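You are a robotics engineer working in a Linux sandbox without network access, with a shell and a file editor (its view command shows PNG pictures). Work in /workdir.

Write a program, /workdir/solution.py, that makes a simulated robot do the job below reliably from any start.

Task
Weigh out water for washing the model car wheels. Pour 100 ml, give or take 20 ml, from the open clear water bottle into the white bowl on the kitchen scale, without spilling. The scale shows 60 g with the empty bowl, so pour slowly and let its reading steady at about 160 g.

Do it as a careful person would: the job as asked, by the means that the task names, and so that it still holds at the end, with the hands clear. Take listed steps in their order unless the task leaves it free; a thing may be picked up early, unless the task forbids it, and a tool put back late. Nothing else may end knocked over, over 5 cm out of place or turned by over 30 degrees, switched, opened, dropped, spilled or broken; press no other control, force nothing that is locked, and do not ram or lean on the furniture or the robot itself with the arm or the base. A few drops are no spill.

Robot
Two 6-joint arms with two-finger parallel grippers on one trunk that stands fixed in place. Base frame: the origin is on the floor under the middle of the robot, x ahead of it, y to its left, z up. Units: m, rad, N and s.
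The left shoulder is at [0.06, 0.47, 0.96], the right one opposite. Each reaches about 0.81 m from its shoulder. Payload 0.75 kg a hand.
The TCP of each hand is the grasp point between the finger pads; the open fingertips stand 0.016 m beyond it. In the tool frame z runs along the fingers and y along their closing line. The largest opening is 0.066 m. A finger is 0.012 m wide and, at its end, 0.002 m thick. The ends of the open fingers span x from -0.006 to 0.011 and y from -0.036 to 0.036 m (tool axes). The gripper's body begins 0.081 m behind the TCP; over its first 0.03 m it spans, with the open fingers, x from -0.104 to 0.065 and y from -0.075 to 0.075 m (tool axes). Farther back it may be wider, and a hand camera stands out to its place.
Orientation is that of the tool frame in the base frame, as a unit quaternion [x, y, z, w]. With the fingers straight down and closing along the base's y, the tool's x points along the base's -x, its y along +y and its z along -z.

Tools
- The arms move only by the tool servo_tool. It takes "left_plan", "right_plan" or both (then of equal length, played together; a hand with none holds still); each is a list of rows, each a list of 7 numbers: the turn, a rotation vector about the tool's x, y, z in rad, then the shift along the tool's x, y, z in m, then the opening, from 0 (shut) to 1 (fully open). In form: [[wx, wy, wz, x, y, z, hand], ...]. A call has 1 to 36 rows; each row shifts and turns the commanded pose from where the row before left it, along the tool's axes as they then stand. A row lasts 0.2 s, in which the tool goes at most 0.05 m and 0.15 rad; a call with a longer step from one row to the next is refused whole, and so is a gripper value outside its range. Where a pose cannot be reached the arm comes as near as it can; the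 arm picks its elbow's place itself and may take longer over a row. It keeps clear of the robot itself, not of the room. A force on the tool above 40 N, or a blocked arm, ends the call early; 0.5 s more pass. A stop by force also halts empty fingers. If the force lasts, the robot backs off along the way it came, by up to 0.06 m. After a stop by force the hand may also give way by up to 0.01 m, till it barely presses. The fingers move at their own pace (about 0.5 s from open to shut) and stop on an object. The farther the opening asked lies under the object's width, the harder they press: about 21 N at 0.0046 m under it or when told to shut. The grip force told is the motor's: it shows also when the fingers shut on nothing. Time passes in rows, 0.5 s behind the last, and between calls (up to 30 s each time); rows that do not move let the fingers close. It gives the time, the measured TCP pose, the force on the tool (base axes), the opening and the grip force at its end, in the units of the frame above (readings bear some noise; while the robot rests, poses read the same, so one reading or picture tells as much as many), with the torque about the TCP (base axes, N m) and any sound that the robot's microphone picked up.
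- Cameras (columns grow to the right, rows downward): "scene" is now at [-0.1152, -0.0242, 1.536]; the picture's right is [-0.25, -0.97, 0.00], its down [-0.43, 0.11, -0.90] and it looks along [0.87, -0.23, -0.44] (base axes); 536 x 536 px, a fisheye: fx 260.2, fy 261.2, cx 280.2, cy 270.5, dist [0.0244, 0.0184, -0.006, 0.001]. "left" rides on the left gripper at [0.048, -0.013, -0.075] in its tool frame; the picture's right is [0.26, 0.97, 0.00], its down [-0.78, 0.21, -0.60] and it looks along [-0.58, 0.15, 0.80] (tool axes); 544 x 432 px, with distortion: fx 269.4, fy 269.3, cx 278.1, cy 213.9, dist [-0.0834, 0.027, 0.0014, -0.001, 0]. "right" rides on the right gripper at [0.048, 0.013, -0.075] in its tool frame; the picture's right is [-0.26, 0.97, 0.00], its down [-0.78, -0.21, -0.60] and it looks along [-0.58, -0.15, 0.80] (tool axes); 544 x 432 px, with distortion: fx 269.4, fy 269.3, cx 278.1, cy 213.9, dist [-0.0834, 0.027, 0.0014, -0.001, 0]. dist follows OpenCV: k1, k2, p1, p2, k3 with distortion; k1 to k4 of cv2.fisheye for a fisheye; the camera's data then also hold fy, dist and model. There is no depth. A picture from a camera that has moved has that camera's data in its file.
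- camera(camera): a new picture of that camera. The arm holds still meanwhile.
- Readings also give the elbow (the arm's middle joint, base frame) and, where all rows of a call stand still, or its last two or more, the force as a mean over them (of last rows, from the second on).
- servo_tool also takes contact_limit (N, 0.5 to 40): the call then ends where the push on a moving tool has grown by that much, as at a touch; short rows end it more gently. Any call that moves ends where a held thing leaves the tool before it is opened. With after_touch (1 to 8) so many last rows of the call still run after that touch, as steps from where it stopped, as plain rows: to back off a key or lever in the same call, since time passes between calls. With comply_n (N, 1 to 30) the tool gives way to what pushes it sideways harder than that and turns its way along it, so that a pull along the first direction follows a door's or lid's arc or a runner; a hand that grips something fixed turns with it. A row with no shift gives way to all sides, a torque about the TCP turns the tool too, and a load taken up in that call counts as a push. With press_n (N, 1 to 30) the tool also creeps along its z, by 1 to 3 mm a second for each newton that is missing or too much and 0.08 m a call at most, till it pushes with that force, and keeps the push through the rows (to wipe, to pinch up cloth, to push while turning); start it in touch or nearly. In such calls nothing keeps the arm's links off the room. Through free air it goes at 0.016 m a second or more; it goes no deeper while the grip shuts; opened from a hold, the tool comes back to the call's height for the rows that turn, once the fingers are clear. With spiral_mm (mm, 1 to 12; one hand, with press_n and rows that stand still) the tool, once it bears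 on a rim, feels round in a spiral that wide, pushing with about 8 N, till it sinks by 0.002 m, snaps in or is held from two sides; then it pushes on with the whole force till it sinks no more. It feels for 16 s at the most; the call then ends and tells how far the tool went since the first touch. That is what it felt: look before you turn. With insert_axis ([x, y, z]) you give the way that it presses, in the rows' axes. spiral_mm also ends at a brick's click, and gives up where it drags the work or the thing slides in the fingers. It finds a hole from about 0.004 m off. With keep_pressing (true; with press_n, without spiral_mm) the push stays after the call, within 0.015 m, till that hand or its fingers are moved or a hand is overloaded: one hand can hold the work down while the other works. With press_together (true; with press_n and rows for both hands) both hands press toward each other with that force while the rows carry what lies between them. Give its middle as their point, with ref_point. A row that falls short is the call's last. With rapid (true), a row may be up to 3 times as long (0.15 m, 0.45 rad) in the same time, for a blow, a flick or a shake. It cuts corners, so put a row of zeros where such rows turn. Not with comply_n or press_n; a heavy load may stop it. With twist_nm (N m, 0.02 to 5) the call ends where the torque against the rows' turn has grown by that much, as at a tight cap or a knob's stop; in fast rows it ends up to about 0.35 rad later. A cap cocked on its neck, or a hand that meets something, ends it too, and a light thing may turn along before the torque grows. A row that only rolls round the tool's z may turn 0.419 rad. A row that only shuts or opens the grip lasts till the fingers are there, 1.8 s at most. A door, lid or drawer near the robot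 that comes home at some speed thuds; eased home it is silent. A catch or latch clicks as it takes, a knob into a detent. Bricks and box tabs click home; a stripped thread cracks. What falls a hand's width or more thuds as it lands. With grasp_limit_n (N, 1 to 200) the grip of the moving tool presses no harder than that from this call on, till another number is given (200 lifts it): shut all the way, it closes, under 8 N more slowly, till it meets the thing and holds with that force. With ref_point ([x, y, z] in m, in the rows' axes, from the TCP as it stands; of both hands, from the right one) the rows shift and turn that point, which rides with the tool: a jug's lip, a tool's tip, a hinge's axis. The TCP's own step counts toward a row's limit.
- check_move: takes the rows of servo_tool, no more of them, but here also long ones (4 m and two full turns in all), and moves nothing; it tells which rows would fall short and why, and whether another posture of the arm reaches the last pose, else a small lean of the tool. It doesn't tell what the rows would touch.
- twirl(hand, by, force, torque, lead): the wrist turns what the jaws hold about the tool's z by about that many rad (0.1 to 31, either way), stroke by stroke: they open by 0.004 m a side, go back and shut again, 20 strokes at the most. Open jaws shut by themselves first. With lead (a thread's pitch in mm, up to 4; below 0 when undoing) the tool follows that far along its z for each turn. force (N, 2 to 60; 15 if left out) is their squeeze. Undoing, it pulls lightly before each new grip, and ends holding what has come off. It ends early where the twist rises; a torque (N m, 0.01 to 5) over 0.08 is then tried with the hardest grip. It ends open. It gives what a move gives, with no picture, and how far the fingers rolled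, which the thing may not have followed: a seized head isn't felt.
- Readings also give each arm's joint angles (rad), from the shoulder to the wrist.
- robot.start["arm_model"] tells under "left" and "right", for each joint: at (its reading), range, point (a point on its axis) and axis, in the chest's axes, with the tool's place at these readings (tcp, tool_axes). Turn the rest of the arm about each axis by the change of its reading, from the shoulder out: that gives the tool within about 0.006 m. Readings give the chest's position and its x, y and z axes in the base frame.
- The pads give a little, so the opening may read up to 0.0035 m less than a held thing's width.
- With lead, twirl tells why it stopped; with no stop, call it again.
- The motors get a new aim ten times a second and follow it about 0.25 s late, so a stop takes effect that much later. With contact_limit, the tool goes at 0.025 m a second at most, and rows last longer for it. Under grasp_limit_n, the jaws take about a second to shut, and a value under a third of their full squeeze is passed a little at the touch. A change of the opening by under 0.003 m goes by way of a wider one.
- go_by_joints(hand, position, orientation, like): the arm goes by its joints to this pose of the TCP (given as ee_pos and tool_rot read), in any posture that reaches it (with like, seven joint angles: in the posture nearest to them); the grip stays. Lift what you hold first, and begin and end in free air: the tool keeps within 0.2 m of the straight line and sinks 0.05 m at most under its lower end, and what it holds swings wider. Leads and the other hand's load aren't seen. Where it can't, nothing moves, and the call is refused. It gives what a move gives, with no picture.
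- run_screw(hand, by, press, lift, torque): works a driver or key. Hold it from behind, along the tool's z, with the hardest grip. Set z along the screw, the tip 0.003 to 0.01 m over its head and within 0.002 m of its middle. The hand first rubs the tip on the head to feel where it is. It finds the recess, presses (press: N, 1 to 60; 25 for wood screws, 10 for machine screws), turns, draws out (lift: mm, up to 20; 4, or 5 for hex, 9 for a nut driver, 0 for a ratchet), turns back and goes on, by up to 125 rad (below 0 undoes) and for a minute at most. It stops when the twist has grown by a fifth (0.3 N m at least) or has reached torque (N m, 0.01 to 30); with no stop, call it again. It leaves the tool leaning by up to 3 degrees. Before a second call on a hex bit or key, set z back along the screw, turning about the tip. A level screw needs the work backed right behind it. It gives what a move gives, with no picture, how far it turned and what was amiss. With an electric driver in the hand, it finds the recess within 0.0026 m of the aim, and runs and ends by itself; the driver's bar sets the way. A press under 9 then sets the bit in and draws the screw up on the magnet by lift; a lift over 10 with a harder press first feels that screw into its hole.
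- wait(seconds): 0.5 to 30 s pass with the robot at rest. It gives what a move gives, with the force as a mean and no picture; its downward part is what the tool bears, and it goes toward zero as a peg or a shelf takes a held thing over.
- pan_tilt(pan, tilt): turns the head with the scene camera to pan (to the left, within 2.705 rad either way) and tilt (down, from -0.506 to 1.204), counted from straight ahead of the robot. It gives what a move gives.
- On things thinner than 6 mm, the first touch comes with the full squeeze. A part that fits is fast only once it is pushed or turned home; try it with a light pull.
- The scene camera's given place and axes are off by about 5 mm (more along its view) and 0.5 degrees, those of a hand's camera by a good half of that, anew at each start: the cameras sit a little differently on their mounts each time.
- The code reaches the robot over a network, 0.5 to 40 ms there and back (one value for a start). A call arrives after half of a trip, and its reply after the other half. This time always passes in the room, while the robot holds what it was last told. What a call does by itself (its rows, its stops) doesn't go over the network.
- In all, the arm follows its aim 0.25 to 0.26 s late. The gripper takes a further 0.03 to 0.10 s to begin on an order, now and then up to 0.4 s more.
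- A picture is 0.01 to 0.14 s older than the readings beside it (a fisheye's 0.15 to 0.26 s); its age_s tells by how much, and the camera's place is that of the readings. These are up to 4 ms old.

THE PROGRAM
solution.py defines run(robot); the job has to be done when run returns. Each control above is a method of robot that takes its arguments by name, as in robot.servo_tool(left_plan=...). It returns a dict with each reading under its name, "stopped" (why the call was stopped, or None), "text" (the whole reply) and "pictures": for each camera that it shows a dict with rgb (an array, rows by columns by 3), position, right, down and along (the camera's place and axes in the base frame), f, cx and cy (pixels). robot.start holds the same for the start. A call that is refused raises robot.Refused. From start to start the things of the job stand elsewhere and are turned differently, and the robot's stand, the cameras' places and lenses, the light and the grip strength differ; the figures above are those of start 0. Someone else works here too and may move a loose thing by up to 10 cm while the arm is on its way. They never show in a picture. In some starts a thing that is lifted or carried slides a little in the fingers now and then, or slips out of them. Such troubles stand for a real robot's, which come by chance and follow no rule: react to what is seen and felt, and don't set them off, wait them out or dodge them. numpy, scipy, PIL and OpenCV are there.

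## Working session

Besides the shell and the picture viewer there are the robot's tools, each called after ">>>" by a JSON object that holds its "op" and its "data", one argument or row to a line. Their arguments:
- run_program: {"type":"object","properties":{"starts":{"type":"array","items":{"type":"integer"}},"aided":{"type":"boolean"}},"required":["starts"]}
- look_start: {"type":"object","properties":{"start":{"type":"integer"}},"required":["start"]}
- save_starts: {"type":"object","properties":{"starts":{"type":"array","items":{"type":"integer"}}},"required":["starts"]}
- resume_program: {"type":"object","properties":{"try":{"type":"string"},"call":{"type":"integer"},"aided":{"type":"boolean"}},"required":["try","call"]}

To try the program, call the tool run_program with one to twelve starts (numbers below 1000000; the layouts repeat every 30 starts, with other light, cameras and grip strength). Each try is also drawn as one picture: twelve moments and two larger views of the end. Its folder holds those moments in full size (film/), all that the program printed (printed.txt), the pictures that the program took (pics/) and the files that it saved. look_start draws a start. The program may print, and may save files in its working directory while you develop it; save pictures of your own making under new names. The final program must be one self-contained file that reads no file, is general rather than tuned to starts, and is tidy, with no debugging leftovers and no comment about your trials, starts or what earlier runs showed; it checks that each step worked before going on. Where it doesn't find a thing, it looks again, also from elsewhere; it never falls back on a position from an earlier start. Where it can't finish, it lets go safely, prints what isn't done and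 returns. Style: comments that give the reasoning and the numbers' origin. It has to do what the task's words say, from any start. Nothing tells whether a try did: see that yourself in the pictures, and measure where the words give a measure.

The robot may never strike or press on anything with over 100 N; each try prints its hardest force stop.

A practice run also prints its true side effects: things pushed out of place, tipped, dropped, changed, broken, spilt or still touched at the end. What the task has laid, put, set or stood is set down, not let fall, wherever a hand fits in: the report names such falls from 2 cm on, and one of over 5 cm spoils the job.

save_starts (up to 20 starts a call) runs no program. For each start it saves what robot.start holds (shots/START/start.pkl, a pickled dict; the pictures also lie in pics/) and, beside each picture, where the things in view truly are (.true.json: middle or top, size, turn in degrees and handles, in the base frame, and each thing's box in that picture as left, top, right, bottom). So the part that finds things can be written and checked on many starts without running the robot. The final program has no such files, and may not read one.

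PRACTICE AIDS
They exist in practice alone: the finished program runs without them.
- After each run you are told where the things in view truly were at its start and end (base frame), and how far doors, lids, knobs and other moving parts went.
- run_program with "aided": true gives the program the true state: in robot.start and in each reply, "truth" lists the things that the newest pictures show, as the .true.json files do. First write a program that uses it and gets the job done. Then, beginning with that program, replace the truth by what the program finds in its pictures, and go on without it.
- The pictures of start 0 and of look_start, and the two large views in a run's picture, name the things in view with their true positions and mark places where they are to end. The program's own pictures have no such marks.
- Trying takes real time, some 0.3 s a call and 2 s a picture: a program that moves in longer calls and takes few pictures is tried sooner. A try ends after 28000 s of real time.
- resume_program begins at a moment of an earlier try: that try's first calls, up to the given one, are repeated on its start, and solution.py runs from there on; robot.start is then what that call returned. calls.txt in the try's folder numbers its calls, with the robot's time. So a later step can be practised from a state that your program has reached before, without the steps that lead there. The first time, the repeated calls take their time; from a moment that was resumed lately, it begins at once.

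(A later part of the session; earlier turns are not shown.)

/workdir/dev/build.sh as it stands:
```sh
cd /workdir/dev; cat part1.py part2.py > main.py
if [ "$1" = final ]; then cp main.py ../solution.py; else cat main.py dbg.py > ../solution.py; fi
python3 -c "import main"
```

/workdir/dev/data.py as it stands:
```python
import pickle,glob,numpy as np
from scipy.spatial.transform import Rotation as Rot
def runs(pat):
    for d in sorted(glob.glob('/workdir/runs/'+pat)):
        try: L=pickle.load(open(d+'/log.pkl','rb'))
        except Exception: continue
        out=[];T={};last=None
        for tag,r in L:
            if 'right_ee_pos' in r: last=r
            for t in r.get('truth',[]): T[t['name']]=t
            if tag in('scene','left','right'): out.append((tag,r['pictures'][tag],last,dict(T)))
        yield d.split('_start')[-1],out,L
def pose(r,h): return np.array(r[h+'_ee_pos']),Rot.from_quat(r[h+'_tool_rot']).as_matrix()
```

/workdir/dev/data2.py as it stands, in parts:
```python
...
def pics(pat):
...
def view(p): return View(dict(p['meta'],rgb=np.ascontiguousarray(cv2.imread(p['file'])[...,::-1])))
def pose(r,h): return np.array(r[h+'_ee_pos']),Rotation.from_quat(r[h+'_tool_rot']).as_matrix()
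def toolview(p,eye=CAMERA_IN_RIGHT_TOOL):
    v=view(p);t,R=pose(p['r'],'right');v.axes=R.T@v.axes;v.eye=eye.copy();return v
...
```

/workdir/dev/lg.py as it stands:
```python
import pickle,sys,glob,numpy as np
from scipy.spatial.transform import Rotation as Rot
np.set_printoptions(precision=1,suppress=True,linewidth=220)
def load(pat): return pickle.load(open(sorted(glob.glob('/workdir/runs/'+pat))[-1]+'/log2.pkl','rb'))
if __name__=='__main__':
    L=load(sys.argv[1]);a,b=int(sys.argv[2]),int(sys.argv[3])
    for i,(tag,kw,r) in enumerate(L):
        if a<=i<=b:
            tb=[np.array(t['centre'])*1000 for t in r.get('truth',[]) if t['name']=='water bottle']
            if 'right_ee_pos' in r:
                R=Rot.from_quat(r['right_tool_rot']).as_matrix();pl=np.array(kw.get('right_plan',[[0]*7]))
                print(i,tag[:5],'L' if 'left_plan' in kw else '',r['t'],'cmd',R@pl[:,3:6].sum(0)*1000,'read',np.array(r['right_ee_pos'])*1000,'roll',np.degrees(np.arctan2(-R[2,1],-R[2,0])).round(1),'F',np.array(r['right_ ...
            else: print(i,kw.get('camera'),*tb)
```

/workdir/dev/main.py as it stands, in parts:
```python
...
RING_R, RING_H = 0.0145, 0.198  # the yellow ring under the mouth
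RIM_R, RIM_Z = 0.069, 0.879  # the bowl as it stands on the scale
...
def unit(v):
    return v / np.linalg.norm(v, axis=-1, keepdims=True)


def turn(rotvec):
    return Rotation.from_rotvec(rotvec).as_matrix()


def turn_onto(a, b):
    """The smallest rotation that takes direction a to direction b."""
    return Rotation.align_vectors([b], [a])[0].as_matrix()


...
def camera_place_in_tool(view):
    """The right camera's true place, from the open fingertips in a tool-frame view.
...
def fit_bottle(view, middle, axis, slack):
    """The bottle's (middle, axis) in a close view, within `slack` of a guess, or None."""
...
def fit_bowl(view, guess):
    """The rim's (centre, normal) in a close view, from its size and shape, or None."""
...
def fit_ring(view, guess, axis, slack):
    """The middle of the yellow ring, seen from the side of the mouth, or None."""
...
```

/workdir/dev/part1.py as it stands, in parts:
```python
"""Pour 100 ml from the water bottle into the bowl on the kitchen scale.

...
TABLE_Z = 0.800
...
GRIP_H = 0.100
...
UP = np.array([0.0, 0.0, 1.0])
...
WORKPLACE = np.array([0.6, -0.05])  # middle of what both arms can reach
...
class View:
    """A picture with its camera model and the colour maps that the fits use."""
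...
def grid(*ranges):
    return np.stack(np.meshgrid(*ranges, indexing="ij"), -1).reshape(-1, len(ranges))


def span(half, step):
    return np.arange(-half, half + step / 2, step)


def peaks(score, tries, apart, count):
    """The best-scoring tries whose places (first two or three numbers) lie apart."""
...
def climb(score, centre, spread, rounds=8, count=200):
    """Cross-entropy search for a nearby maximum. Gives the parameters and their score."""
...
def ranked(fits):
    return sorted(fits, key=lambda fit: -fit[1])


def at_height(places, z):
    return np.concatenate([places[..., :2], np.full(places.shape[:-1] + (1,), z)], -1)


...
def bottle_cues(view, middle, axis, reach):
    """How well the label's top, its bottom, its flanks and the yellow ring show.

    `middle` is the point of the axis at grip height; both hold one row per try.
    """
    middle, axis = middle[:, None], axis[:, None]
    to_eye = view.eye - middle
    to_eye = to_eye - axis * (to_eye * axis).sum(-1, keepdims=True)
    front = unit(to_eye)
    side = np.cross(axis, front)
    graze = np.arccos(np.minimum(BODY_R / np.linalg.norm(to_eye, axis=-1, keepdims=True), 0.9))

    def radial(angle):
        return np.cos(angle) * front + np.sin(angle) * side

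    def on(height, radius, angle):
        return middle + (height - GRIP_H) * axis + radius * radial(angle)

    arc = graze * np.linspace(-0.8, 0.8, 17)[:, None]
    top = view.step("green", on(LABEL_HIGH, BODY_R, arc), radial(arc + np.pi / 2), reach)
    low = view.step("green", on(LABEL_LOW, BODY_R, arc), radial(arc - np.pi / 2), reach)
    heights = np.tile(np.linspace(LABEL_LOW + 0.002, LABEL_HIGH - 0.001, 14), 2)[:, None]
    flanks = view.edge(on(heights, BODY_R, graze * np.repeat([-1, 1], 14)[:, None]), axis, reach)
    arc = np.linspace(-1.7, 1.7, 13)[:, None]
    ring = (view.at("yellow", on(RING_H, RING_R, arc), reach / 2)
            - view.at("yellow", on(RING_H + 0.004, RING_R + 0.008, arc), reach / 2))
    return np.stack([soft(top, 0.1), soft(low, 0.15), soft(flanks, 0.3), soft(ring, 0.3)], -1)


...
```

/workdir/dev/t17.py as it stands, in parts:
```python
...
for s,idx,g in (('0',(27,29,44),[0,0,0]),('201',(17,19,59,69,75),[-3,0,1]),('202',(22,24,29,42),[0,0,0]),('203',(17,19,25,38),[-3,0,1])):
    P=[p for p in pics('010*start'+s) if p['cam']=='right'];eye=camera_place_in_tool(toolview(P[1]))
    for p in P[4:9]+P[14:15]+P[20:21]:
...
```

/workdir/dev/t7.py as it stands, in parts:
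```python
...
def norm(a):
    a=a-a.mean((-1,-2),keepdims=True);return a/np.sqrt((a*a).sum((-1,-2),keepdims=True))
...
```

```bash
cd /workdir/dev; cat > t20.py <<'E'
from data2 import *
import data,main,sys
def cands(view):
    def score(places):
        cues = bottle_cues(view, at_height(places, TABLE_Z + GRIP_H), np.tile(UP, (len(places), 1)), 1.0)
        return np.prod(np.clip(cues[:, 1:] + [0.03, 0, 0.03], 0, 1), axis=1)
    steps = span(0.32, 0.004)
    return ranked([climb(score, place, [0.003] * 2, 5, 100) for place in peaks(score, grid(steps, steps) + WORKPLACE, 0.03, 4)])
out=[]
def one(n,v,B):
    c=cands(v);t=[(q,p) for p,q in c if np.linalg.norm(p-B[:2])<0.03];f=[q for p,q in c if np.linalg.norm(p-B[:2])>=0.03]
    out.append((t[0][0]*1000 if t else 0,max(f)*1000,*((t[0][1]-B[:2])*1000 if t else (0,0))))
for n,P,L in data.runs('007_*'):
    for tag,p,r,T in [p for p in P if p[0]=='scene'][:3:2]: one(n,View(p),np.array(T['water bottle']['centre']))
for s in('0','201','202','203'):
    for p in [p for p in pics('010*start'+s) if p['cam']=='scene'][1:]: one(s,view(p),np.array(p['T']['water bottle']['centre']))
o=np.array(out);print('true',np.sort(o[:,0]));print('false',np.sort(o[:,1])[::-1][:8],'ratio',np.sort(o[:,0]/o[:,1])[:5],o[:,2:].mean(0),o[:,2:].std(0))
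E
python3 t20.py; sed -i 's/soft(top, 0.1), soft(low, 0.15)/soft(top, 0.03), soft(low, 0.06)/' part1.py; sh build.sh; python3 t20.py
```

```text
true [11.8 13.4 16.1 16.1 16.7 17.  19.2 19.2 24.9 27.5 33.1 39.3 40.8 40.8 40.9 41.2 41.8 42.3 43.  43.3 43.7 45.  45.5 46.8 47.1 48.5 50.7 51.4 52.1 53.4 56.1 66.7 79.9 81.8]
false [6.5 6.4 6.4 6.3 5.9 4.6 4.6 4.5] ratio [3.1 3.7 4.2 4.3 4.8] [-0.3  1.9] [7.7 4.6]
true [ 17.1  19.5  23.3  23.8  24.7  25.5  29.6  29.8  42.3  47.4  49.1  56.   56.1  56.7  57.1  58.5  59.1  62.2  63.2  63.5  63.5  65.8  68.3  68.8  69.5  74.4  75.8  76.   79.2  81.8  84.3  88.1 105.2
 107.2]
false [11.5 10.7 10.4  8.6  7.2  7.   6.7  6.6] ratio [3.9 4.  4.  4.1 4.1] [-0.6  2.1] [7.7 4.6]
```

```bash
cd /workdir/dev; cat > t21.py <<'E'
from data2 import *
import sys
for s in sys.argv[1:]:
    P=[p for p in pics(s) if p['cam']=='right'];eye=camera_place_in_tool(toolview(P[1]));L=load(s);print(s)
    for p in P[2:14]:
        if p['r']['right_opening']<0.062: break
        t,R=pose(p['r'],'right');B=np.array(p['T']['water bottle']['centre']);B[2]=0.9
        f=fit_bottle(toolview(p,eye),R.T@(B-t),R.T@UP,0.075)
        pl=np.array(L[p['i']-1][1].get('right_plan',[[0]*7])).sum(0)
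        print(p['i'],'cmd',pl[3:6]*1000,np.degrees(pl[:3]),'fit',f and (f[0]*1000,np.degrees(f[1][1:])),'read',R.T@(B-t)*1000,np.degrees((R.T@UP)[1:]),B*1000,p['T']['water bottle']['yaw'])
E
python3 t21.py '010*203' '010*202'; cat > t22.py <<'E'
from data2 import *
# ring check offline
for s in('0','201','202','203'):
    P=pics('010*start'+s);Ls=[p for p in P if p['cam']=='left'][1:]
    W=at_height(np.array(Ls[5]['T']['wash bowl']['centre']),RIM_Z);out=[]
    Ls=[p for p in Ls if p['r']['right_opening']<0.062]
    c,nr=fit_bowl(view(Ls[-45]),W);F=turn_onto(nr,UP)
    for p in Ls[-34:-4:4]:
        v=view(p);v.eye=W+F@(v.eye-c);v.axes=F@v.axes;t,R=pose(p['r'],'right')
        E=turn(np.radians({'0':[.7,.4,-.7],'201':[2.6,2.5,-1.3],'202':[-5.4,-4.2,7.8],'203':[-2.9,-1.2,2.3]}[s]))
        a=E@R@unit(np.array([-1,0,{'0':-.058,'201':.029,'202':-.025,'203':-.028}[s]]));ring=np.array(p['T']['water bottle']['centre'])+(RING_H-0.1065)*a
        f=fit_ring(v,ring,a,0.04)
        if f is not None:
            ray=unit(ring-v.eye);d=f-ring;out.append(((d@ray*1000).round(),((d-ray*(d@ray))*1000).round()))
    print(s,out)
E
python3 t22.py
```

```text
010*203
10 cmd [10.1  4.8  1.5] [-0.3  1.   0.7] fit (array([ 16.7, -21.5, 154.4]), array([-2.3, -0.9])) read [ 17.2  -1.8 157.8] [0.2 0.3] [ 644. -107.  900.] 151.0
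13 cmd [ 19.  -22.5  43.6] [ 0.1 -1.5  2.3] fit (array([ -1.1,  -1.7, 109.6]), array([-0.3,  1.2])) read [  0.9  16.5 114.2] [2.7 1.5] [ 644. -107.  900.] 151.0
15 cmd [-0.9  2.1 50.1] [ 2.   0.3 -0.1] fit (array([-1.5,  4.1, 59.8]), array([-0.3,  1.1])) read [ 0.2 20.4 63.7] [2.9 1.2] [ 644. -107.  900.] 151.0
17 cmd [ 0.8  5.2 25.7] [0. 0. 0.] fit (array([-2.4, -0.2, 33.2]), array([-0.8,  0.9])) read [-0.9 15.3 37.1] [2.4 1.1] [ 644. -107.  900.] 151.0
19 cmd [ 0.4  1.  19.2] [0. 0. 0.] fit (array([-3.1, -0.7, 13.6]), array([-0.9,  0.7])) read [-1.3 13.8 17.4] [2.4 1. ] [ 644. -107.  900.] 151.0
21 cmd [ 0.2 -0.  13.6] [0. 0. 0.] fit (array([-3.1, -1.2,  3.6]), array([-0.5,  0.7])) read [-1.4 13.2  7.3] [2.5 1. ] [ 647. -106.  900.] 159.0
23 cmd [ 0.  -1.   3.8] [0. 0. 0.] fit (array([-2.6, -1.6,  1. ]), array([-0.7,  0.6])) read [-0.9 13.4  5.3] [2.4 1. ] [ 648. -105.  900.] 162.0
010*202
10 cmd [7.8 0.1 2.4] [-0.2  0.8  0.1] fit (array([ 30.3, -65.8, 169. ]), array([-4.9,  1. ])) read [ 16.5  -3.8 175.4] [0.1 0.3] [ 623. -169.  900.] -78.0
13 cmd [ 20.2 -68.1  59.6] [0.2 0.7 4.7] fit (array([-12.6,   3.8, 129.1]), array([-1.1, -3.4])) read [ -3.7  61.1 114.5] [ 4.9 -0.7] [ 623. -169.  900.] -78.0
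15 cmd [-3.2 17.7 52.6] [ 6.3 -0.2  0.6] fit (array([-8.3,  7.9, 71.1]), array([-1.2, -2.5])) read [-0.6 57.1 57. ] [ 5.4 -1. ] [ 623. -169.  900.] -78.0
17 cmd [ 0.   8.7 -1. ] [1.3 0.1 0.4] fit (array([-9.7, -2.5, 67.9]), array([-0.4, -1.9])) read [-4.  49.4 56.7] [ 5.7 -1.7] [ 623. -169.  900.] -78.0
19 cmd [-0.4  3.5 25.1] [0. 0. 0.] fit (array([-8. , -1.9, 43.4]), array([-0.9, -2.9])) read [-0.4 44.4 31.2] [ 5.7 -1.5] [ 623. -169.  900.] -78.0
21 cmd [-0.1 -1.3  0. ] [0. 0. 0.] fit (array([-7.9, -1.7, 42.7]), array([-0.8, -2.5])) read [-0.3 44.3 30.8] [ 5.8 -1.5] [ 623. -169.  900.] -78.0
23 cmd [-0.1 -1.4 -0.2] [0. 0. 0.] fit (array([-7.7, -0.8, 42.6]), array([-1.1, -2.5])) read [-0.6 45.4 30.8] [ 5.4 -1.4] [ 623. -169.  900.] -78.0
25 cmd [-0.3  2.2 19.1] [0. 0. 0.] fit (array([-8.2, -1. , 22. ]), array([-1.1, -2. ])) read [-0.2 43.4 12.4] [ 5.7 -1.5] [ 623. -169.  900.] -78.0
27 cmd [-0.2  1.9 14.8] [0. 0. 0.] fit (array([-0.2,  0.1,  0.1]), array([-1.8, -0.1])) read [ 0.3 41.8 -2.2] [ 5.7 -1.5] [ 623. -169.  900.] -78.0
0 [(np.float64(8.0), array([1., 1., 2.])), (np.float64(13.0), array([1., 1., 1.])), (np.float64(11.0), array([1., 1., 1.])), (np.float64(13.0), array([1., 1., 1.])), (np.float64(8.0), array([1., 1., 1.])), (np.float64(3.0), array([1., 1., 2.])), (np.float64(5.0), array([1., 1., 2.])), (np.float64(4.0), array([1., 1., 1.]))]
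201 [(np.float64(21.0), array([1., 1., 3.])), (np.float64(19.0), array([1., 1., 2.])), (np.float64(16.0), array([1., 1., 3.])), (np.float64(18.0), array([1., 1., 2.])), (np.float64(17.0), array([1., 1., 3.])), (np.float64(22.0), array([2., 1., 3.])), (np.float64(22.0), array([1., 1., 2.])), (np.float64(24.0), array([1., 1., 3.]))]
202 [(np.float64(14.0), array([4., 6., 2.])), (np.float64(15.0), array([4., 6., 2.])), (np.float64(17.0), array([4., 6., 2.])), (np.float64(16.0), array([4., 6., 2.])), (np.float64(15.0), array([4., 7., 2.])), (np.float64(19.0), array([4., 7., 2.])), (np.float64(13.0), array([5., 7., 2.])), (np.float64(18.0), array([5., 7., 2.]))]
203 [(np.float64(15.0), array([1., 1., 2.])), (np.float64(12.0), array([1., 1., 1.])), (np.float64(13.0), array([1., 1., 1.])), (np.float64(14.0), array([1., 2., 1.])), (np.float64(13.0), array([1., 2., 1.])), (np.float64(13.0), array([1., 2., 0.])), (np.float64(14.0), array([1., 2., 1.])), (np.float64(13.0), array([1., 2., 1.]))]
```

```bash
cd /workdir/dev; ls; cat build.sh; wc -l part1.py part2.py dbg.py; cat part1.py
```

```text
build.sh
cam.py
data.py
data2.py
dbg.py
glyph.pkl
glyphs.txt
kin.py
lg.py
main.py
mont.py
part1.py
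part2.py
set.pkl
t1.py
t10.py
t11.py
t12.py
t13.py
t14.py
t15.py
t16.py
t17.py
t18.py
t19.py
t2.py
t20.py
t21.py
t22.py
t3.py
t4.py
t5.py
t6.py
t7.py
t8.py
t9.py
vis.py
cd /workdir/dev; cat part1.py part2.py > main.py
if [ "$1" = final ]; then cp main.py ../solution.py; else cat main.py dbg.py > ../solution.py; fi
python3 -c "import main"
  456 part1.py
  467 part2.py
   64 dbg.py
  987 total
"""Pour 100 ml from the water bottle into the bowl on the kitchen scale.

The head camera finds the bowl and the bottle. The right hand takes the bottle
from the side, steered by its own camera, holds it beside the bowl and pours by
rolling the wrist. The left hand's camera checks that the mouth is over the bowl
and reads the scale. Then the bottle goes back to where it stood.

Lengths are in m and angles in rad, in the robot's base frame unless told.
"""
import cv2
import numpy as np
from scipy.spatial.transform import Rotation

# Sizes of the things, measured in hand-camera pictures.
TABLE_Z = 0.800
BODY_R, BOTTLE_H, MOUTH_R = 0.032, 0.213, 0.012
LABEL_LOW, LABEL_HIGH = 0.0618, 0.1115  # its green edges, over the bottle's foot
RING_R, RING_H = 0.0145, 0.198  # the yellow ring under the mouth
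RIM_R, RIM_Z = 0.069, 0.879  # the bowl as it stands on the scale
DISPLAY_Z, DISPLAY_SIZE = 0.818, np.array([0.062, 0.024])

# The hand reaches 0.065 below its TCP, so a grip 0.1 over the foot clears the
# scale (0.021 high) and still lies on the straight part of the bottle.
GRIP_H = 0.100
HELD_OPENING = 0.056  # the body reads 0.059 in the pads; less is shoulder or air

# Stages of the approach: the gap from the TCP to the bottle's axis, and how far the hand
# may be off sideways and in height before it goes on. The open fingers have only 1 mm
# to spare on each side; at a gap of 0.034 their tips are still 6 mm clear.
APPROACH = [(0.18, 0.08, 0.08), (0.11, 0.012, 0.02), (0.06, 0.004, 0.01),
            (0.034, 0.0012, 0.008), (0.014, 0.002, 0.012), (0.0, 0.003, 0.012)]
SAG = 0.008  # the bottle's weight bends the arm by so much, which the readings do not show
LIFT = SAG + 0.027  # the foot is carried just higher than the scale, so that a slip is harmless

POUR_GRAMS, POUR_TOLERANCE = 100, 20
MOUTH_SHORT = 0.022  # the mouth stays short of the bowl's middle, as the stream arcs forward
DRY_TILT = np.radians(55)  # nothing runs out yet, but the mouth is already over the bowl
MAX_TILT = np.radians(104)  # the bottle is empty, and its neck nears the rim

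UP = np.array([0.0, 0.0, 1.0])
RIGHT_SHOULDER = np.array([0.06, -0.47, 0.96])
CAMERA_IN_RIGHT_TOOL = np.array([0.048, 0.013, -0.075])
WORKPLACE = np.array([0.6, -0.05])  # middle of what both arms can reach

# The display's digits and its "g", averaged from pictures. Darker marks are more ink.
GLYPH_ART = """
|..:o##o:. |  .:oo:.  | .:oooo:. | .oo##o:..|    .:oo:.|.:o#oo#o:.|  :o##oo. |:o######o:| .:o###o:.| .:o##o:. |           |
|.:#####o:.| .o###o.  |.:o#####:.|.o######o:|   .:###:.|:o###ooo:.| :o#####:.|:o#######:|.:###o##o:|.o######:.|           |
|:o#o::o#o.|.:oo##o.  |:ooo.:o#o:|:o#o::o#o:|  .:o###:.|:o#o..    |.o#o..:o:.|.....:o#o:|.o#o..o#o:|:o#o.:o#o.|   ....... |
|:##:..:#o.|.:::o#:.  |.::. .:#o:|:::  .o#o.|  .o###o:.|:oo:.     |.oo:      |     :o#:.|:o#:  :#o:|:oo.  :oo:| .o##oooo: |
|:##:  :oo:|   .oo:   |     .o#o.|    .:o#:.| .:ooooo: |:o#ooo::. |:oo::::.  |    .o#o. |.ooo::o#o.|:#o.  :#o:|.o##ooo##o.|
|:#o:  :#o:|   .o#:   |    .o##: |   :o##o. | :o:.:#o: |:o######:.|:######o:.|    :#o:  | :o####o. |:oo:.:o#o:|.o#o..:o#o.|
|:#o.  :#o:|   .o#:   |   .o#o:. |  .:o##o. |.:o..:#o: |::o::oo#o:|:##o:o##o.|   .o#:.  | :o#o##o: |:o##oo###:|:##:  .oo:.|
|o#o.  :#o.|   .oo:   |  .o#o:   |   .::o#o.|:oo..:#o:.| ..  .:#o:|:#o.  :#o:|  .:#o.   |:oo:..o#o.|.:ooooo#o:|:##:  .oo: |
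|:#o.  :oo.|   :o#:   | :o#o.    | ..  .o#o.|o##oo###o:|      :oo:|:oo.  :#o:|  .o#:.   |o#o.  :oo:|  ....o#o.|:##:  .oo: |
|:oo:..o#:.|   :o#:   |.o#o:     |:oo. .o#o.|ooooo###o.|:::. .:#o:|:oo: .:#o.|  :##:    |o#o.  :#o.|..:...oo: |:##o..:o#: |
|.o#ooo#o. | .:o##o:..|:##o::::. |o##o::##o.|... .:oo. |:o#o:oo#:.|.ooo::oo: | .:#o.    |:##o::o#:.|:ooo:o#o. |.o##ooo##: |
| :o###o:  |.oo####o:.|o####o#o:.|.:o##ooo. |     :o:. |.:o##oo:. | :o###o:  | .:oo.    |.:o###o:. |.:o##oo.  | :o##oo#o: |
|  .:::.   |.:::::::. |.:::::::. |  .:::.   |     ...  |  .:::.   |  .:::.   |  ...     | ..:::.   | ..::..   |  ....:oo: |
|          |          |          |          |          |          |          |          |          |          | .::..:oo. |
|          |          |          |          |          |          |          |          |          |          |.:o#oooo:  |
|          |          |          |          |          |          |          |          |          |          | .:ooo:.   |
|          |          |          |          |          |          |          |          |          |          |           |
"""
GLYPH_CELL = {2: 0.00125, 3: 0.00116}  # three digits are shown a little smaller


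class Trouble(Exception):
    """A step has not worked and the job cannot go on."""


class Slipped(Exception):
    """The bottle has slid so far in the fingers that it has to be taken anew."""


# ------------------------------------------------------------------ geometry

def unit(v):
    return v / np.linalg.norm(v, axis=-1, keepdims=True)


def turn(rotvec):
    return Rotation.from_rotvec(rotvec).as_matrix()


def turn_onto(a, b):
    """The smallest rotation that takes direction a to direction b."""
    return Rotation.align_vectors([b], [a])[0].as_matrix()


def angle_between(a, b):
    return np.arctan2(np.linalg.norm(np.cross(a, b)), a @ b)


def facing(heading, pitch=0.0):
    """Tool axes with the fingers along a heading, dipped by pitch, the camera below."""
    level = np.array([[0.0, 0.0, 1.0], [0.0, 1.0, 0.0], [-1.0, 0.0, 0.0]])
    return turn([0, 0, heading]) @ turn([0, pitch, 0]) @ level


def heading_from_shoulder(point):
    return np.arctan2(point[1] - RIGHT_SHOULDER[1], point[0] - RIGHT_SHOULDER[0])


# Poses. At rest, neither hand hides the workplace from the head camera. The postures
# (joint angles) have the elbows up and leave the right wrist free to roll 110 degrees.
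HEAD = 0.0, 0.7
LEFT_REST = np.array([0.34, 0.24, 1.08]), facing(np.radians(-40), np.radians(80))
RIGHT_REST = np.array([0.44, -0.33, 1.02]), facing(np.radians(20))
LEFT_POSTURE, RIGHT_POSTURE = [0.7, 0.2, 0, 1.3, 0, 1.5, 0], [0.35, 0.2, 0, 2.3, 0, -0.8, 0]
# From here, told from the bowl, the left camera has the whole scale between its fingers.
WATCH_PLACE, WATCH_AXES = np.array([-0.192, 0.057, 0.091]), facing(np.radians(-35), np.radians(90))


# ------------------------------------------------------------- model fitting

class View:
    """A picture with its camera model and the colour maps that the fits use."""

    def __init__(self, picture):
        self.picture = picture
        self.eye = np.array(picture["position"], float)
        axes = np.column_stack([picture["right"], picture["down"], picture["along"]])
        self.axes = Rotation.from_matrix(axes).as_matrix()
        # In logarithms, brightness and colour cast are mere offsets; adding 12 calms
        # the dark grain. The cast shows on white things, whose weakest colour is high.
        log = np.log(picture["rgb"].astype(np.float32) + 12)
        self.exposure = np.median(log)
        weakest = log.min(2)
        white = log[weakest >= np.percentile(weakest, 80)]
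        log -= np.median(white - white.mean(1, keepdims=True), axis=0)
        red, green, blue = np.moveaxis(log, 2, 0)
        self.maps = {
            "colour": log,
            "light": np.exp(green),
            "green": np.clip(green - np.maximum(red, blue), 0, 0.4),
            "pale green": np.clip(green - (red + blue) / 2, -0.02, 0.12),
            "yellow": np.clip(np.minimum(red, green) - blue, 0, 0.8),
        }
        self.blurred = {}

    def project(self, points):
        p, k = self.picture, self.picture["dist"]
        x, y, z = np.moveaxis((points - self.eye) @ self.axes, -1, 0)
        if p["model"] == "fisheye":
            r = np.hypot(x, y) + 1e-9
            t = np.arctan2(r, z)
            s = t * np.polyval([k[3], k[2], k[1], k[0], 1], t * t) / r
            u, v = x * s, y * s
        else:
            x, y = x / np.maximum(z, 1e-3), y / np.maximum(z, 1e-3)
            r2 = x * x + y * y
            s = np.polyval([k[4], k[1], k[0], 1], r2)
            u = x * s + 2 * k[2] * x * y + k[3] * (r2 + 2 * x * x)
            v = y * s + 2 * k[3] * x * y + k[2] * (r2 + 2 * y * y)
        return np.stack([p["f"] * u + p["cx"], p["fy"] * v + p["cy"]], -1)

    def read(self, name, pixels, blur):
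        """A map's values at pixels (tries x points x 2); NaN outside the picture."""
        if (name, blur) not in self.blurred:
            self.blurred[name, blur] = cv2.GaussianBlur(self.maps[name], (0, 0), blur)
        where = np.clip(pixels, -10, 1e4).astype(np.float32)
        return cv2.remap(self.blurred[name, blur], where, None, cv2.INTER_LINEAR,
                         borderMode=cv2.BORDER_CONSTANT, borderValue=(np.nan,) * 4)

    def at(self, name, points, blur):
        return self.read(name, self.project(points), blur)

    def step(self, name, points, along, reach):
        """Right side minus left side, `reach` px off an edge that runs `along`."""
        on = self.project(points)
        run = unit(self.project(points + 1e-3 * along) - on + 1e-9)
        right = reach * run[..., ::-1] * [-1, 1]
        return np.nan_to_num(self.read(name, on + right, reach / 2)
                             - self.read(name, on - right, reach / 2))

    def edge(self, points, along, reach):
        return np.linalg.norm(self.step("colour", points, along, reach), axis=-1)


def soft(contrast, half):
    """Mean of contrasts that level off, so one glint cannot outvote a whole outline."""
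    contrast = np.nan_to_num(contrast)
    return (contrast / (np.abs(contrast) + half)).mean(-1)


def grid(*ranges):
    return np.stack(np.meshgrid(*ranges, indexing="ij"), -1).reshape(-1, len(ranges))


def span(half, step):
    return np.arange(-half, half + step / 2, step)


def peaks(score, tries, apart, count):
    """The best-scoring tries whose places (first two or three numbers) lie apart."""
    scores = np.concatenate([score(tries[i:i + 2000]) for i in range(0, len(tries), 2000)])
    chosen = []
    while len(chosen) < count and np.isfinite(scores.max()):
        chosen.append(tries[np.argmax(scores)])
        scores[np.linalg.norm(tries[:, :3] - chosen[-1][:3], axis=1) < apart] = -np.inf
    return chosen


def climb(score, centre, spread, rounds=8, count=200):
    """Cross-entropy search for a nearby maximum. Gives the parameters and their score."""
    rng = np.random.default_rng(0)
    best, cov = np.array(centre, float), np.diag(np.square(spread))
    for _ in range(rounds):
        tries = rng.multivariate_normal(centre, cov, count)
        tries[0] = best
        scores = score(tries)
        elite = tries[np.argsort(-scores)[:count // 10]]
        best, centre, cov = elite[0], elite.mean(0), 0.8 * np.cov(elite.T) + 0.2 * cov
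    return best, scores.max()


def ranked(fits):
    return sorted(fits, key=lambda fit: -fit[1])


def at_height(places, z):
    return np.concatenate([places[..., :2], np.full(places.shape[:-1] + (1,), z)], -1)


# ---------------------------------------------------------------- perception

def camera_place_in_tool(view):
    """The right camera's true place, from the open fingertips in a tool-frame view.

    The mount is some mm off, more than the room between the bottle and the fingers.
    The outline is each tip's end and the two edges that run back from it.
    """
    points, along = [], []
    for side in (1, -1):
        a, b = np.array([-0.0019, 0.034 * side, 0.016]), np.array([0.0089, 0.034 * side, 0.016])
        for start, run in ((a, b - a), (a, np.array([-0.0076, 0.0019 * side, -0.025])),
                           (b, np.array([0.0014, 0.017 * side, -0.02]))):
            points += [start + t * run for t in np.linspace(0.1, 0.9, 8)]
            along += [unit(run)] * 8

    def score(reach):
        return lambda shift: soft(view.edge(points - shift[:, None], np.array(along), reach), 0.6)

    steps = span(0.009, 0.001)
    fits = [climb(score(1.2), shift, [0.0007] * 3)
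            for shift in peaks(score(3.0), grid(steps, steps, steps), 0.003, 3)]
    shift, quality = ranked(fits)[0]
    return view.eye + shift if quality > 0.45 else None


def bottle_cues(view, middle, axis, reach):
    """How well the label's top, its bottom, its flanks and the yellow ring show.

    `middle` is the point of the axis at grip height; both hold one row per try.
    """
    middle, axis = middle[:, None], axis[:, None]
    to_eye = view.eye - middle
    to_eye = to_eye - axis * (to_eye * axis).sum(-1, keepdims=True)
    front = unit(to_eye)
    side = np.cross(axis, front)
    graze = np.arccos(np.minimum(BODY_R / np.linalg.norm(to_eye, axis=-1, keepdims=True), 0.9))

    def radial(angle):
        return np.cos(angle) * front + np.sin(angle) * side

    def on(height, radius, angle):
        return middle + (height - GRIP_H) * axis + radius * radial(angle)

    arc = graze * np.linspace(-0.8, 0.8, 17)[:, None]
    top = view.step("green", on(LABEL_HIGH, BODY_R, arc), radial(arc + np.pi / 2), reach)
    low = view.step("green", on(LABEL_LOW, BODY_R, arc), radial(arc - np.pi / 2), reach)
    heights = np.tile(np.linspace(LABEL_LOW + 0.002, LABEL_HIGH - 0.001, 14), 2)[:, None]
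    flanks = view.edge(on(heights, BODY_R, graze * np.repeat([-1, 1], 14)[:, None]), axis, reach)
    arc = np.linspace(-1.7, 1.7, 13)[:, None]
    ring = (view.at("yellow", on(RING_H, RING_R, arc), reach / 2)
            - view.at("yellow", on(RING_H + 0.004, RING_R + 0.008, arc), reach / 2))
    return np.stack([soft(top, 0.03), soft(low, 0.06), soft(flanks, 0.3), soft(ring, 0.3)], -1)


def spot_bottle(view):
    """Where an upright bottle may stand, as seen from afar; the likeliest place first."""
    def score(places):
        cues = bottle_cues(view, at_height(places, TABLE_Z + GRIP_H), np.tile(UP, (len(places), 1)), 1.0)
        # A product, since plain edges are everywhere but green under yellow is not.
        return np.prod(np.clip(cues[:, 1:] + [0.03, 0, 0.03], 0, 1), axis=1)

    steps = span(0.32, 0.004)
    fits = [climb(score, place, [0.003] * 2, 5, 100)
            for place in peaks(score, grid(steps, steps) + WORKPLACE, 0.03, 4)]
    # The bottle scores over 0.012 even with its blank side to the camera, clutter half that.
    return [at_height(place, TABLE_Z + GRIP_H) for place, quality in ranked(fits) if quality > 0.007]


def fit_bottle(view, middle, axis, slack):
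    """The bottle's (middle, axis) in a close view, within `slack` of a guess, or None."""
    frame = turn_onto(UP, axis)

    def axes(x):
        return unit(np.column_stack([x[:, 3:], np.ones(len(x))]) @ frame.T)

    def score(reach):
        return lambda x: bottle_cues(view, x[:, :3], axes(x), reach).sum(1)

    # The label's top line is so thin that a blur of over 4 px would wipe it out.
    steps = span(slack, min(0.005, slack / 6))
    tries = grid(steps, steps, steps, [0], [0]) + [*middle, 0, 0]
    spread = np.array([0.004] * 3 + [0.05] * 2)
    fits = []
    for x in [[*middle, 0, 0]] + peaks(score(4.0), tries, 0.008, 6):
        x = climb(score(3.0), x, spread, 7)[0]
        fits.append(climb(score(1.5), x, 0.3 * spread, 5))
    x = climb(score(1.5), ranked(fits)[0][0], 0.15 * spread, 10)[0][None]
    middle, axis = x[0, :3], axes(x)[0]
    cues = bottle_cues(view, x[:, :3], axes(x), 1.5)[0]
    if (view.eye - middle) @ axis > LABEL_LOW - GRIP_H:
        cues = np.delete(cues, 1)  # the camera looks up, so it may miss an edge below itself
    # A true fit gives 0.25 to 0.6 on each cue; a false one leaves one of them near 0.
    return (middle, axis) if cues.min() > 0.12 and cues.mean() > 0.28 else None


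def bowl_score(view, x, reach):
    """An edge all round the rim, and white inside it. x: rows of centre (3) and slope (2)."""
    angle = np.linspace(0, 2 * np.pi, 48, endpoint=False)
    normal = unit(np.column_stack([x[:, 3:], np.ones(len(x))]))[:, None]
    along = unit(np.cross(normal, np.column_stack([np.cos(angle), np.sin(angle), 0 * angle])))
    radius = RIM_R * np.cross(along, normal)
    rim = view.edge(x[:, None, :3] + radius, along, reach)
    inner = x[:, None, :3] + radius * np.tile([0.88, 0.5, 0.88, 0.2], 12)[:, None]
    colour = np.nan_to_num(view.at("colour", inner, reach / 2))
    warmth = colour[..., 0] - colour[..., 2]  # bowl -0.2 to 0, wood over 0.3, blue paint under -0.5
    white = (np.clip((colour.mean(-1) - view.exposure + 0.6) / 0.5, 0, 1)
             * np.clip((0.15 - warmth) / 0.15, 0, 1) * np.clip((0.4 + warmth) / 0.15, 0, 1))
    return soft(rim, 0.3) * white.mean(1) ** 2


def spot_bowl(view):
    """The middle of the bowl's rim as seen from afar, or None."""
    def score(places):
        return bowl_score(view, np.pad(at_height(places, RIM_Z), ((0, 0), (0, 2))), 1.0)

    steps = span(0.3, 0.005)
    fits = [climb(score, place, [0.003] * 2, 5, 100)
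            for place in peaks(score, grid(steps, steps) + WORKPLACE, 0.02, 4)]
    place, quality = ranked(fits)[0]
    # The bowl scores about 0.55, the scale's round corner 0.33.
    return at_height(place, RIM_Z) if quality > 0.42 else None


def fit_bowl(view, guess):
    """The rim's (centre, normal) in a close view, from its size and shape, or None."""
    def score(reach):
        return lambda x: bowl_score(view, x, reach)

    steps = span(0.12, 0.008)
    tries = grid(steps, steps, span(0.032, 0.008), [0], [0]) + [*guess, 0, 0]
    spread = np.array([0.006] * 3 + [0.05] * 2)
    fits = []
    for x in peaks(score(5.0), tries, 0.015, 6):
        x = climb(score(3.0), x, spread)[0]
        fits.append(climb(score(1.5), x, 0.3 * spread))
    x, quality = ranked(fits)[0]
    return (x[:3], unit(np.array([*x[3:], 1]))) if quality > 0.48 else None


def fit_ring(view, guess, axis, slack):
    """The middle of the yellow ring, seen from the side of the mouth, or None."""
    angle = np.linspace(0, 2 * np.pi, 32, endpoint=False)
    radial = np.column_stack([np.cos(angle), np.sin(angle), 0 * angle]) @ turn_onto(UP, axis).T

    def score(blur):
        def of(centres):
            inner, ring, outer = (view.at("yellow", centres[:, None] + (RING_R + d) * radial, blur)
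                                  for d in (-0.005, 0, 0.005))
            return soft(ring - (inner + outer) / 2, 0.15)
        return of

    steps = span(slack, 0.003)
    fits = [climb(score(0.7), centre, [0.003] * 3)
            for centre in peaks(score(1.5), grid(steps, steps, steps) + guess, 0.015, 3)]
    centre, quality = ranked(fits)[0]
    return centre if quality > 0.25 else None


def load_glyphs():
    rows = [line.split("|")[1:-1] for line in GLYPH_ART.strip().splitlines()]
    return {name: np.array([[" .:o#".index(mark) for mark in row[i]] for row in rows], np.float32)
            for i, name in enumerate("0123456789g")}


GLYPHS = load_glyphs()


def display_points(x, uv):
    """Points on the display. x: rows of place (2), heading, stretch (2) and shear.

    Stretch and shear take up the error in the hand camera's pose.
    """
    cos, sin = np.cos(x[:, 2, None]), np.sin(x[:, 2, None])
    v = uv[:, 1] * (1 + x[:, 4, None])
    u = uv[:, 0] * (1 + x[:, 3, None]) + v * x[:, 5, None]
    return at_height(np.stack([x[:, 0, None] + cos * u - sin * v,
                               x[:, 1, None] + sin * u + cos * v], -1), DISPLAY_Z)


def read_display(view, x):
    """The number shown, and the worst match (correlation) among its signs."""
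    fine, play = 2, 4  # samples per glyph cell; samples by which a sign may be off
    readings = []
    for digits, cell in GLYPH_CELL.items():
        # The text is centred: digits 10 cells wide, a space of 5, a "g" of 11.
        rows, columns = 17 * fine + 2 * play, (10 * digits + 16) * fine + 2 * play
        vu = grid((rows - 1) / 2 - np.arange(rows), np.arange(columns) - (columns - 1) / 2)
        light = view.at("light", display_points(x[None], vu[:, ::-1] * cell / fine), 0.3)
        ink = -np.nan_to_num(light).reshape(rows, columns)
        text, worst = "", 1.0
        for left, names in [(10 * i, "0123456789") for i in range(digits)] + [(10 * digits + 5, "g")]:
            matches = []
            for name in names:
                glyph = cv2.resize(GLYPHS[name], None, fx=fine, fy=fine)
                window = ink[:, left * fine:left * fine + glyph.shape[1] + 2 * play]
                matches.append((cv2.matchTemplate(window, glyph, cv2.TM_CCOEFF_NORMED).max(), name))
            match, name = max(matches)
            text, worst = text + name, min(worst, match)
        readings.append((worst, int(text[:-1])))
    match, grams = max(readings)
    return grams, match


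def find_display(view, bowl):
    """A pale green rectangle near the bowl in which a weight can be read, or None."""
    t = np.linspace(-0.85, 0.85, 8)
    border = np.array([p for k in (-1, 1) for s in t for p in ((s, k), (k, s))])
    outward = np.trunc(border)

    def score(margin):
        def of(x):
            inner, outer = (view.at("pale green", display_points(x, border * DISPLAY_SIZE / 2 + d * outward), 0.8)
                            for d in (-margin, margin))
            return soft(inner - outer, 0.08)
        return of

    # The text's top points towards the bowl, give or take 20 degrees.
    steps = span(0.16, 0.005)
    tries = grid(steps, steps, span(0.35, 0.175), [0], [0], [0])
    tries = tries[np.hypot(tries[:, 0], tries[:, 1]) > 0.05]
    tries[:, 2] += np.arctan2(tries[:, 1], tries[:, 0]) + np.pi / 2
    tries[:, :2] += bowl[:2]
    spread = np.array([0.003, 0.003, 0.08, 0.06, 0.06, 0.05])
    fits = []
    for x in peaks(score(0.004), tries, 0.03, 10):
        x = climb(score(0.003), x, spread, 6)[0]
        x = climb(score(0.0015), x, 0.4 * spread, 6)[0]
        fits.append((x, read_display(view, x)[1]))
    x, match = ranked(fits)[0]
    return x if match > 0.7 else None
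```

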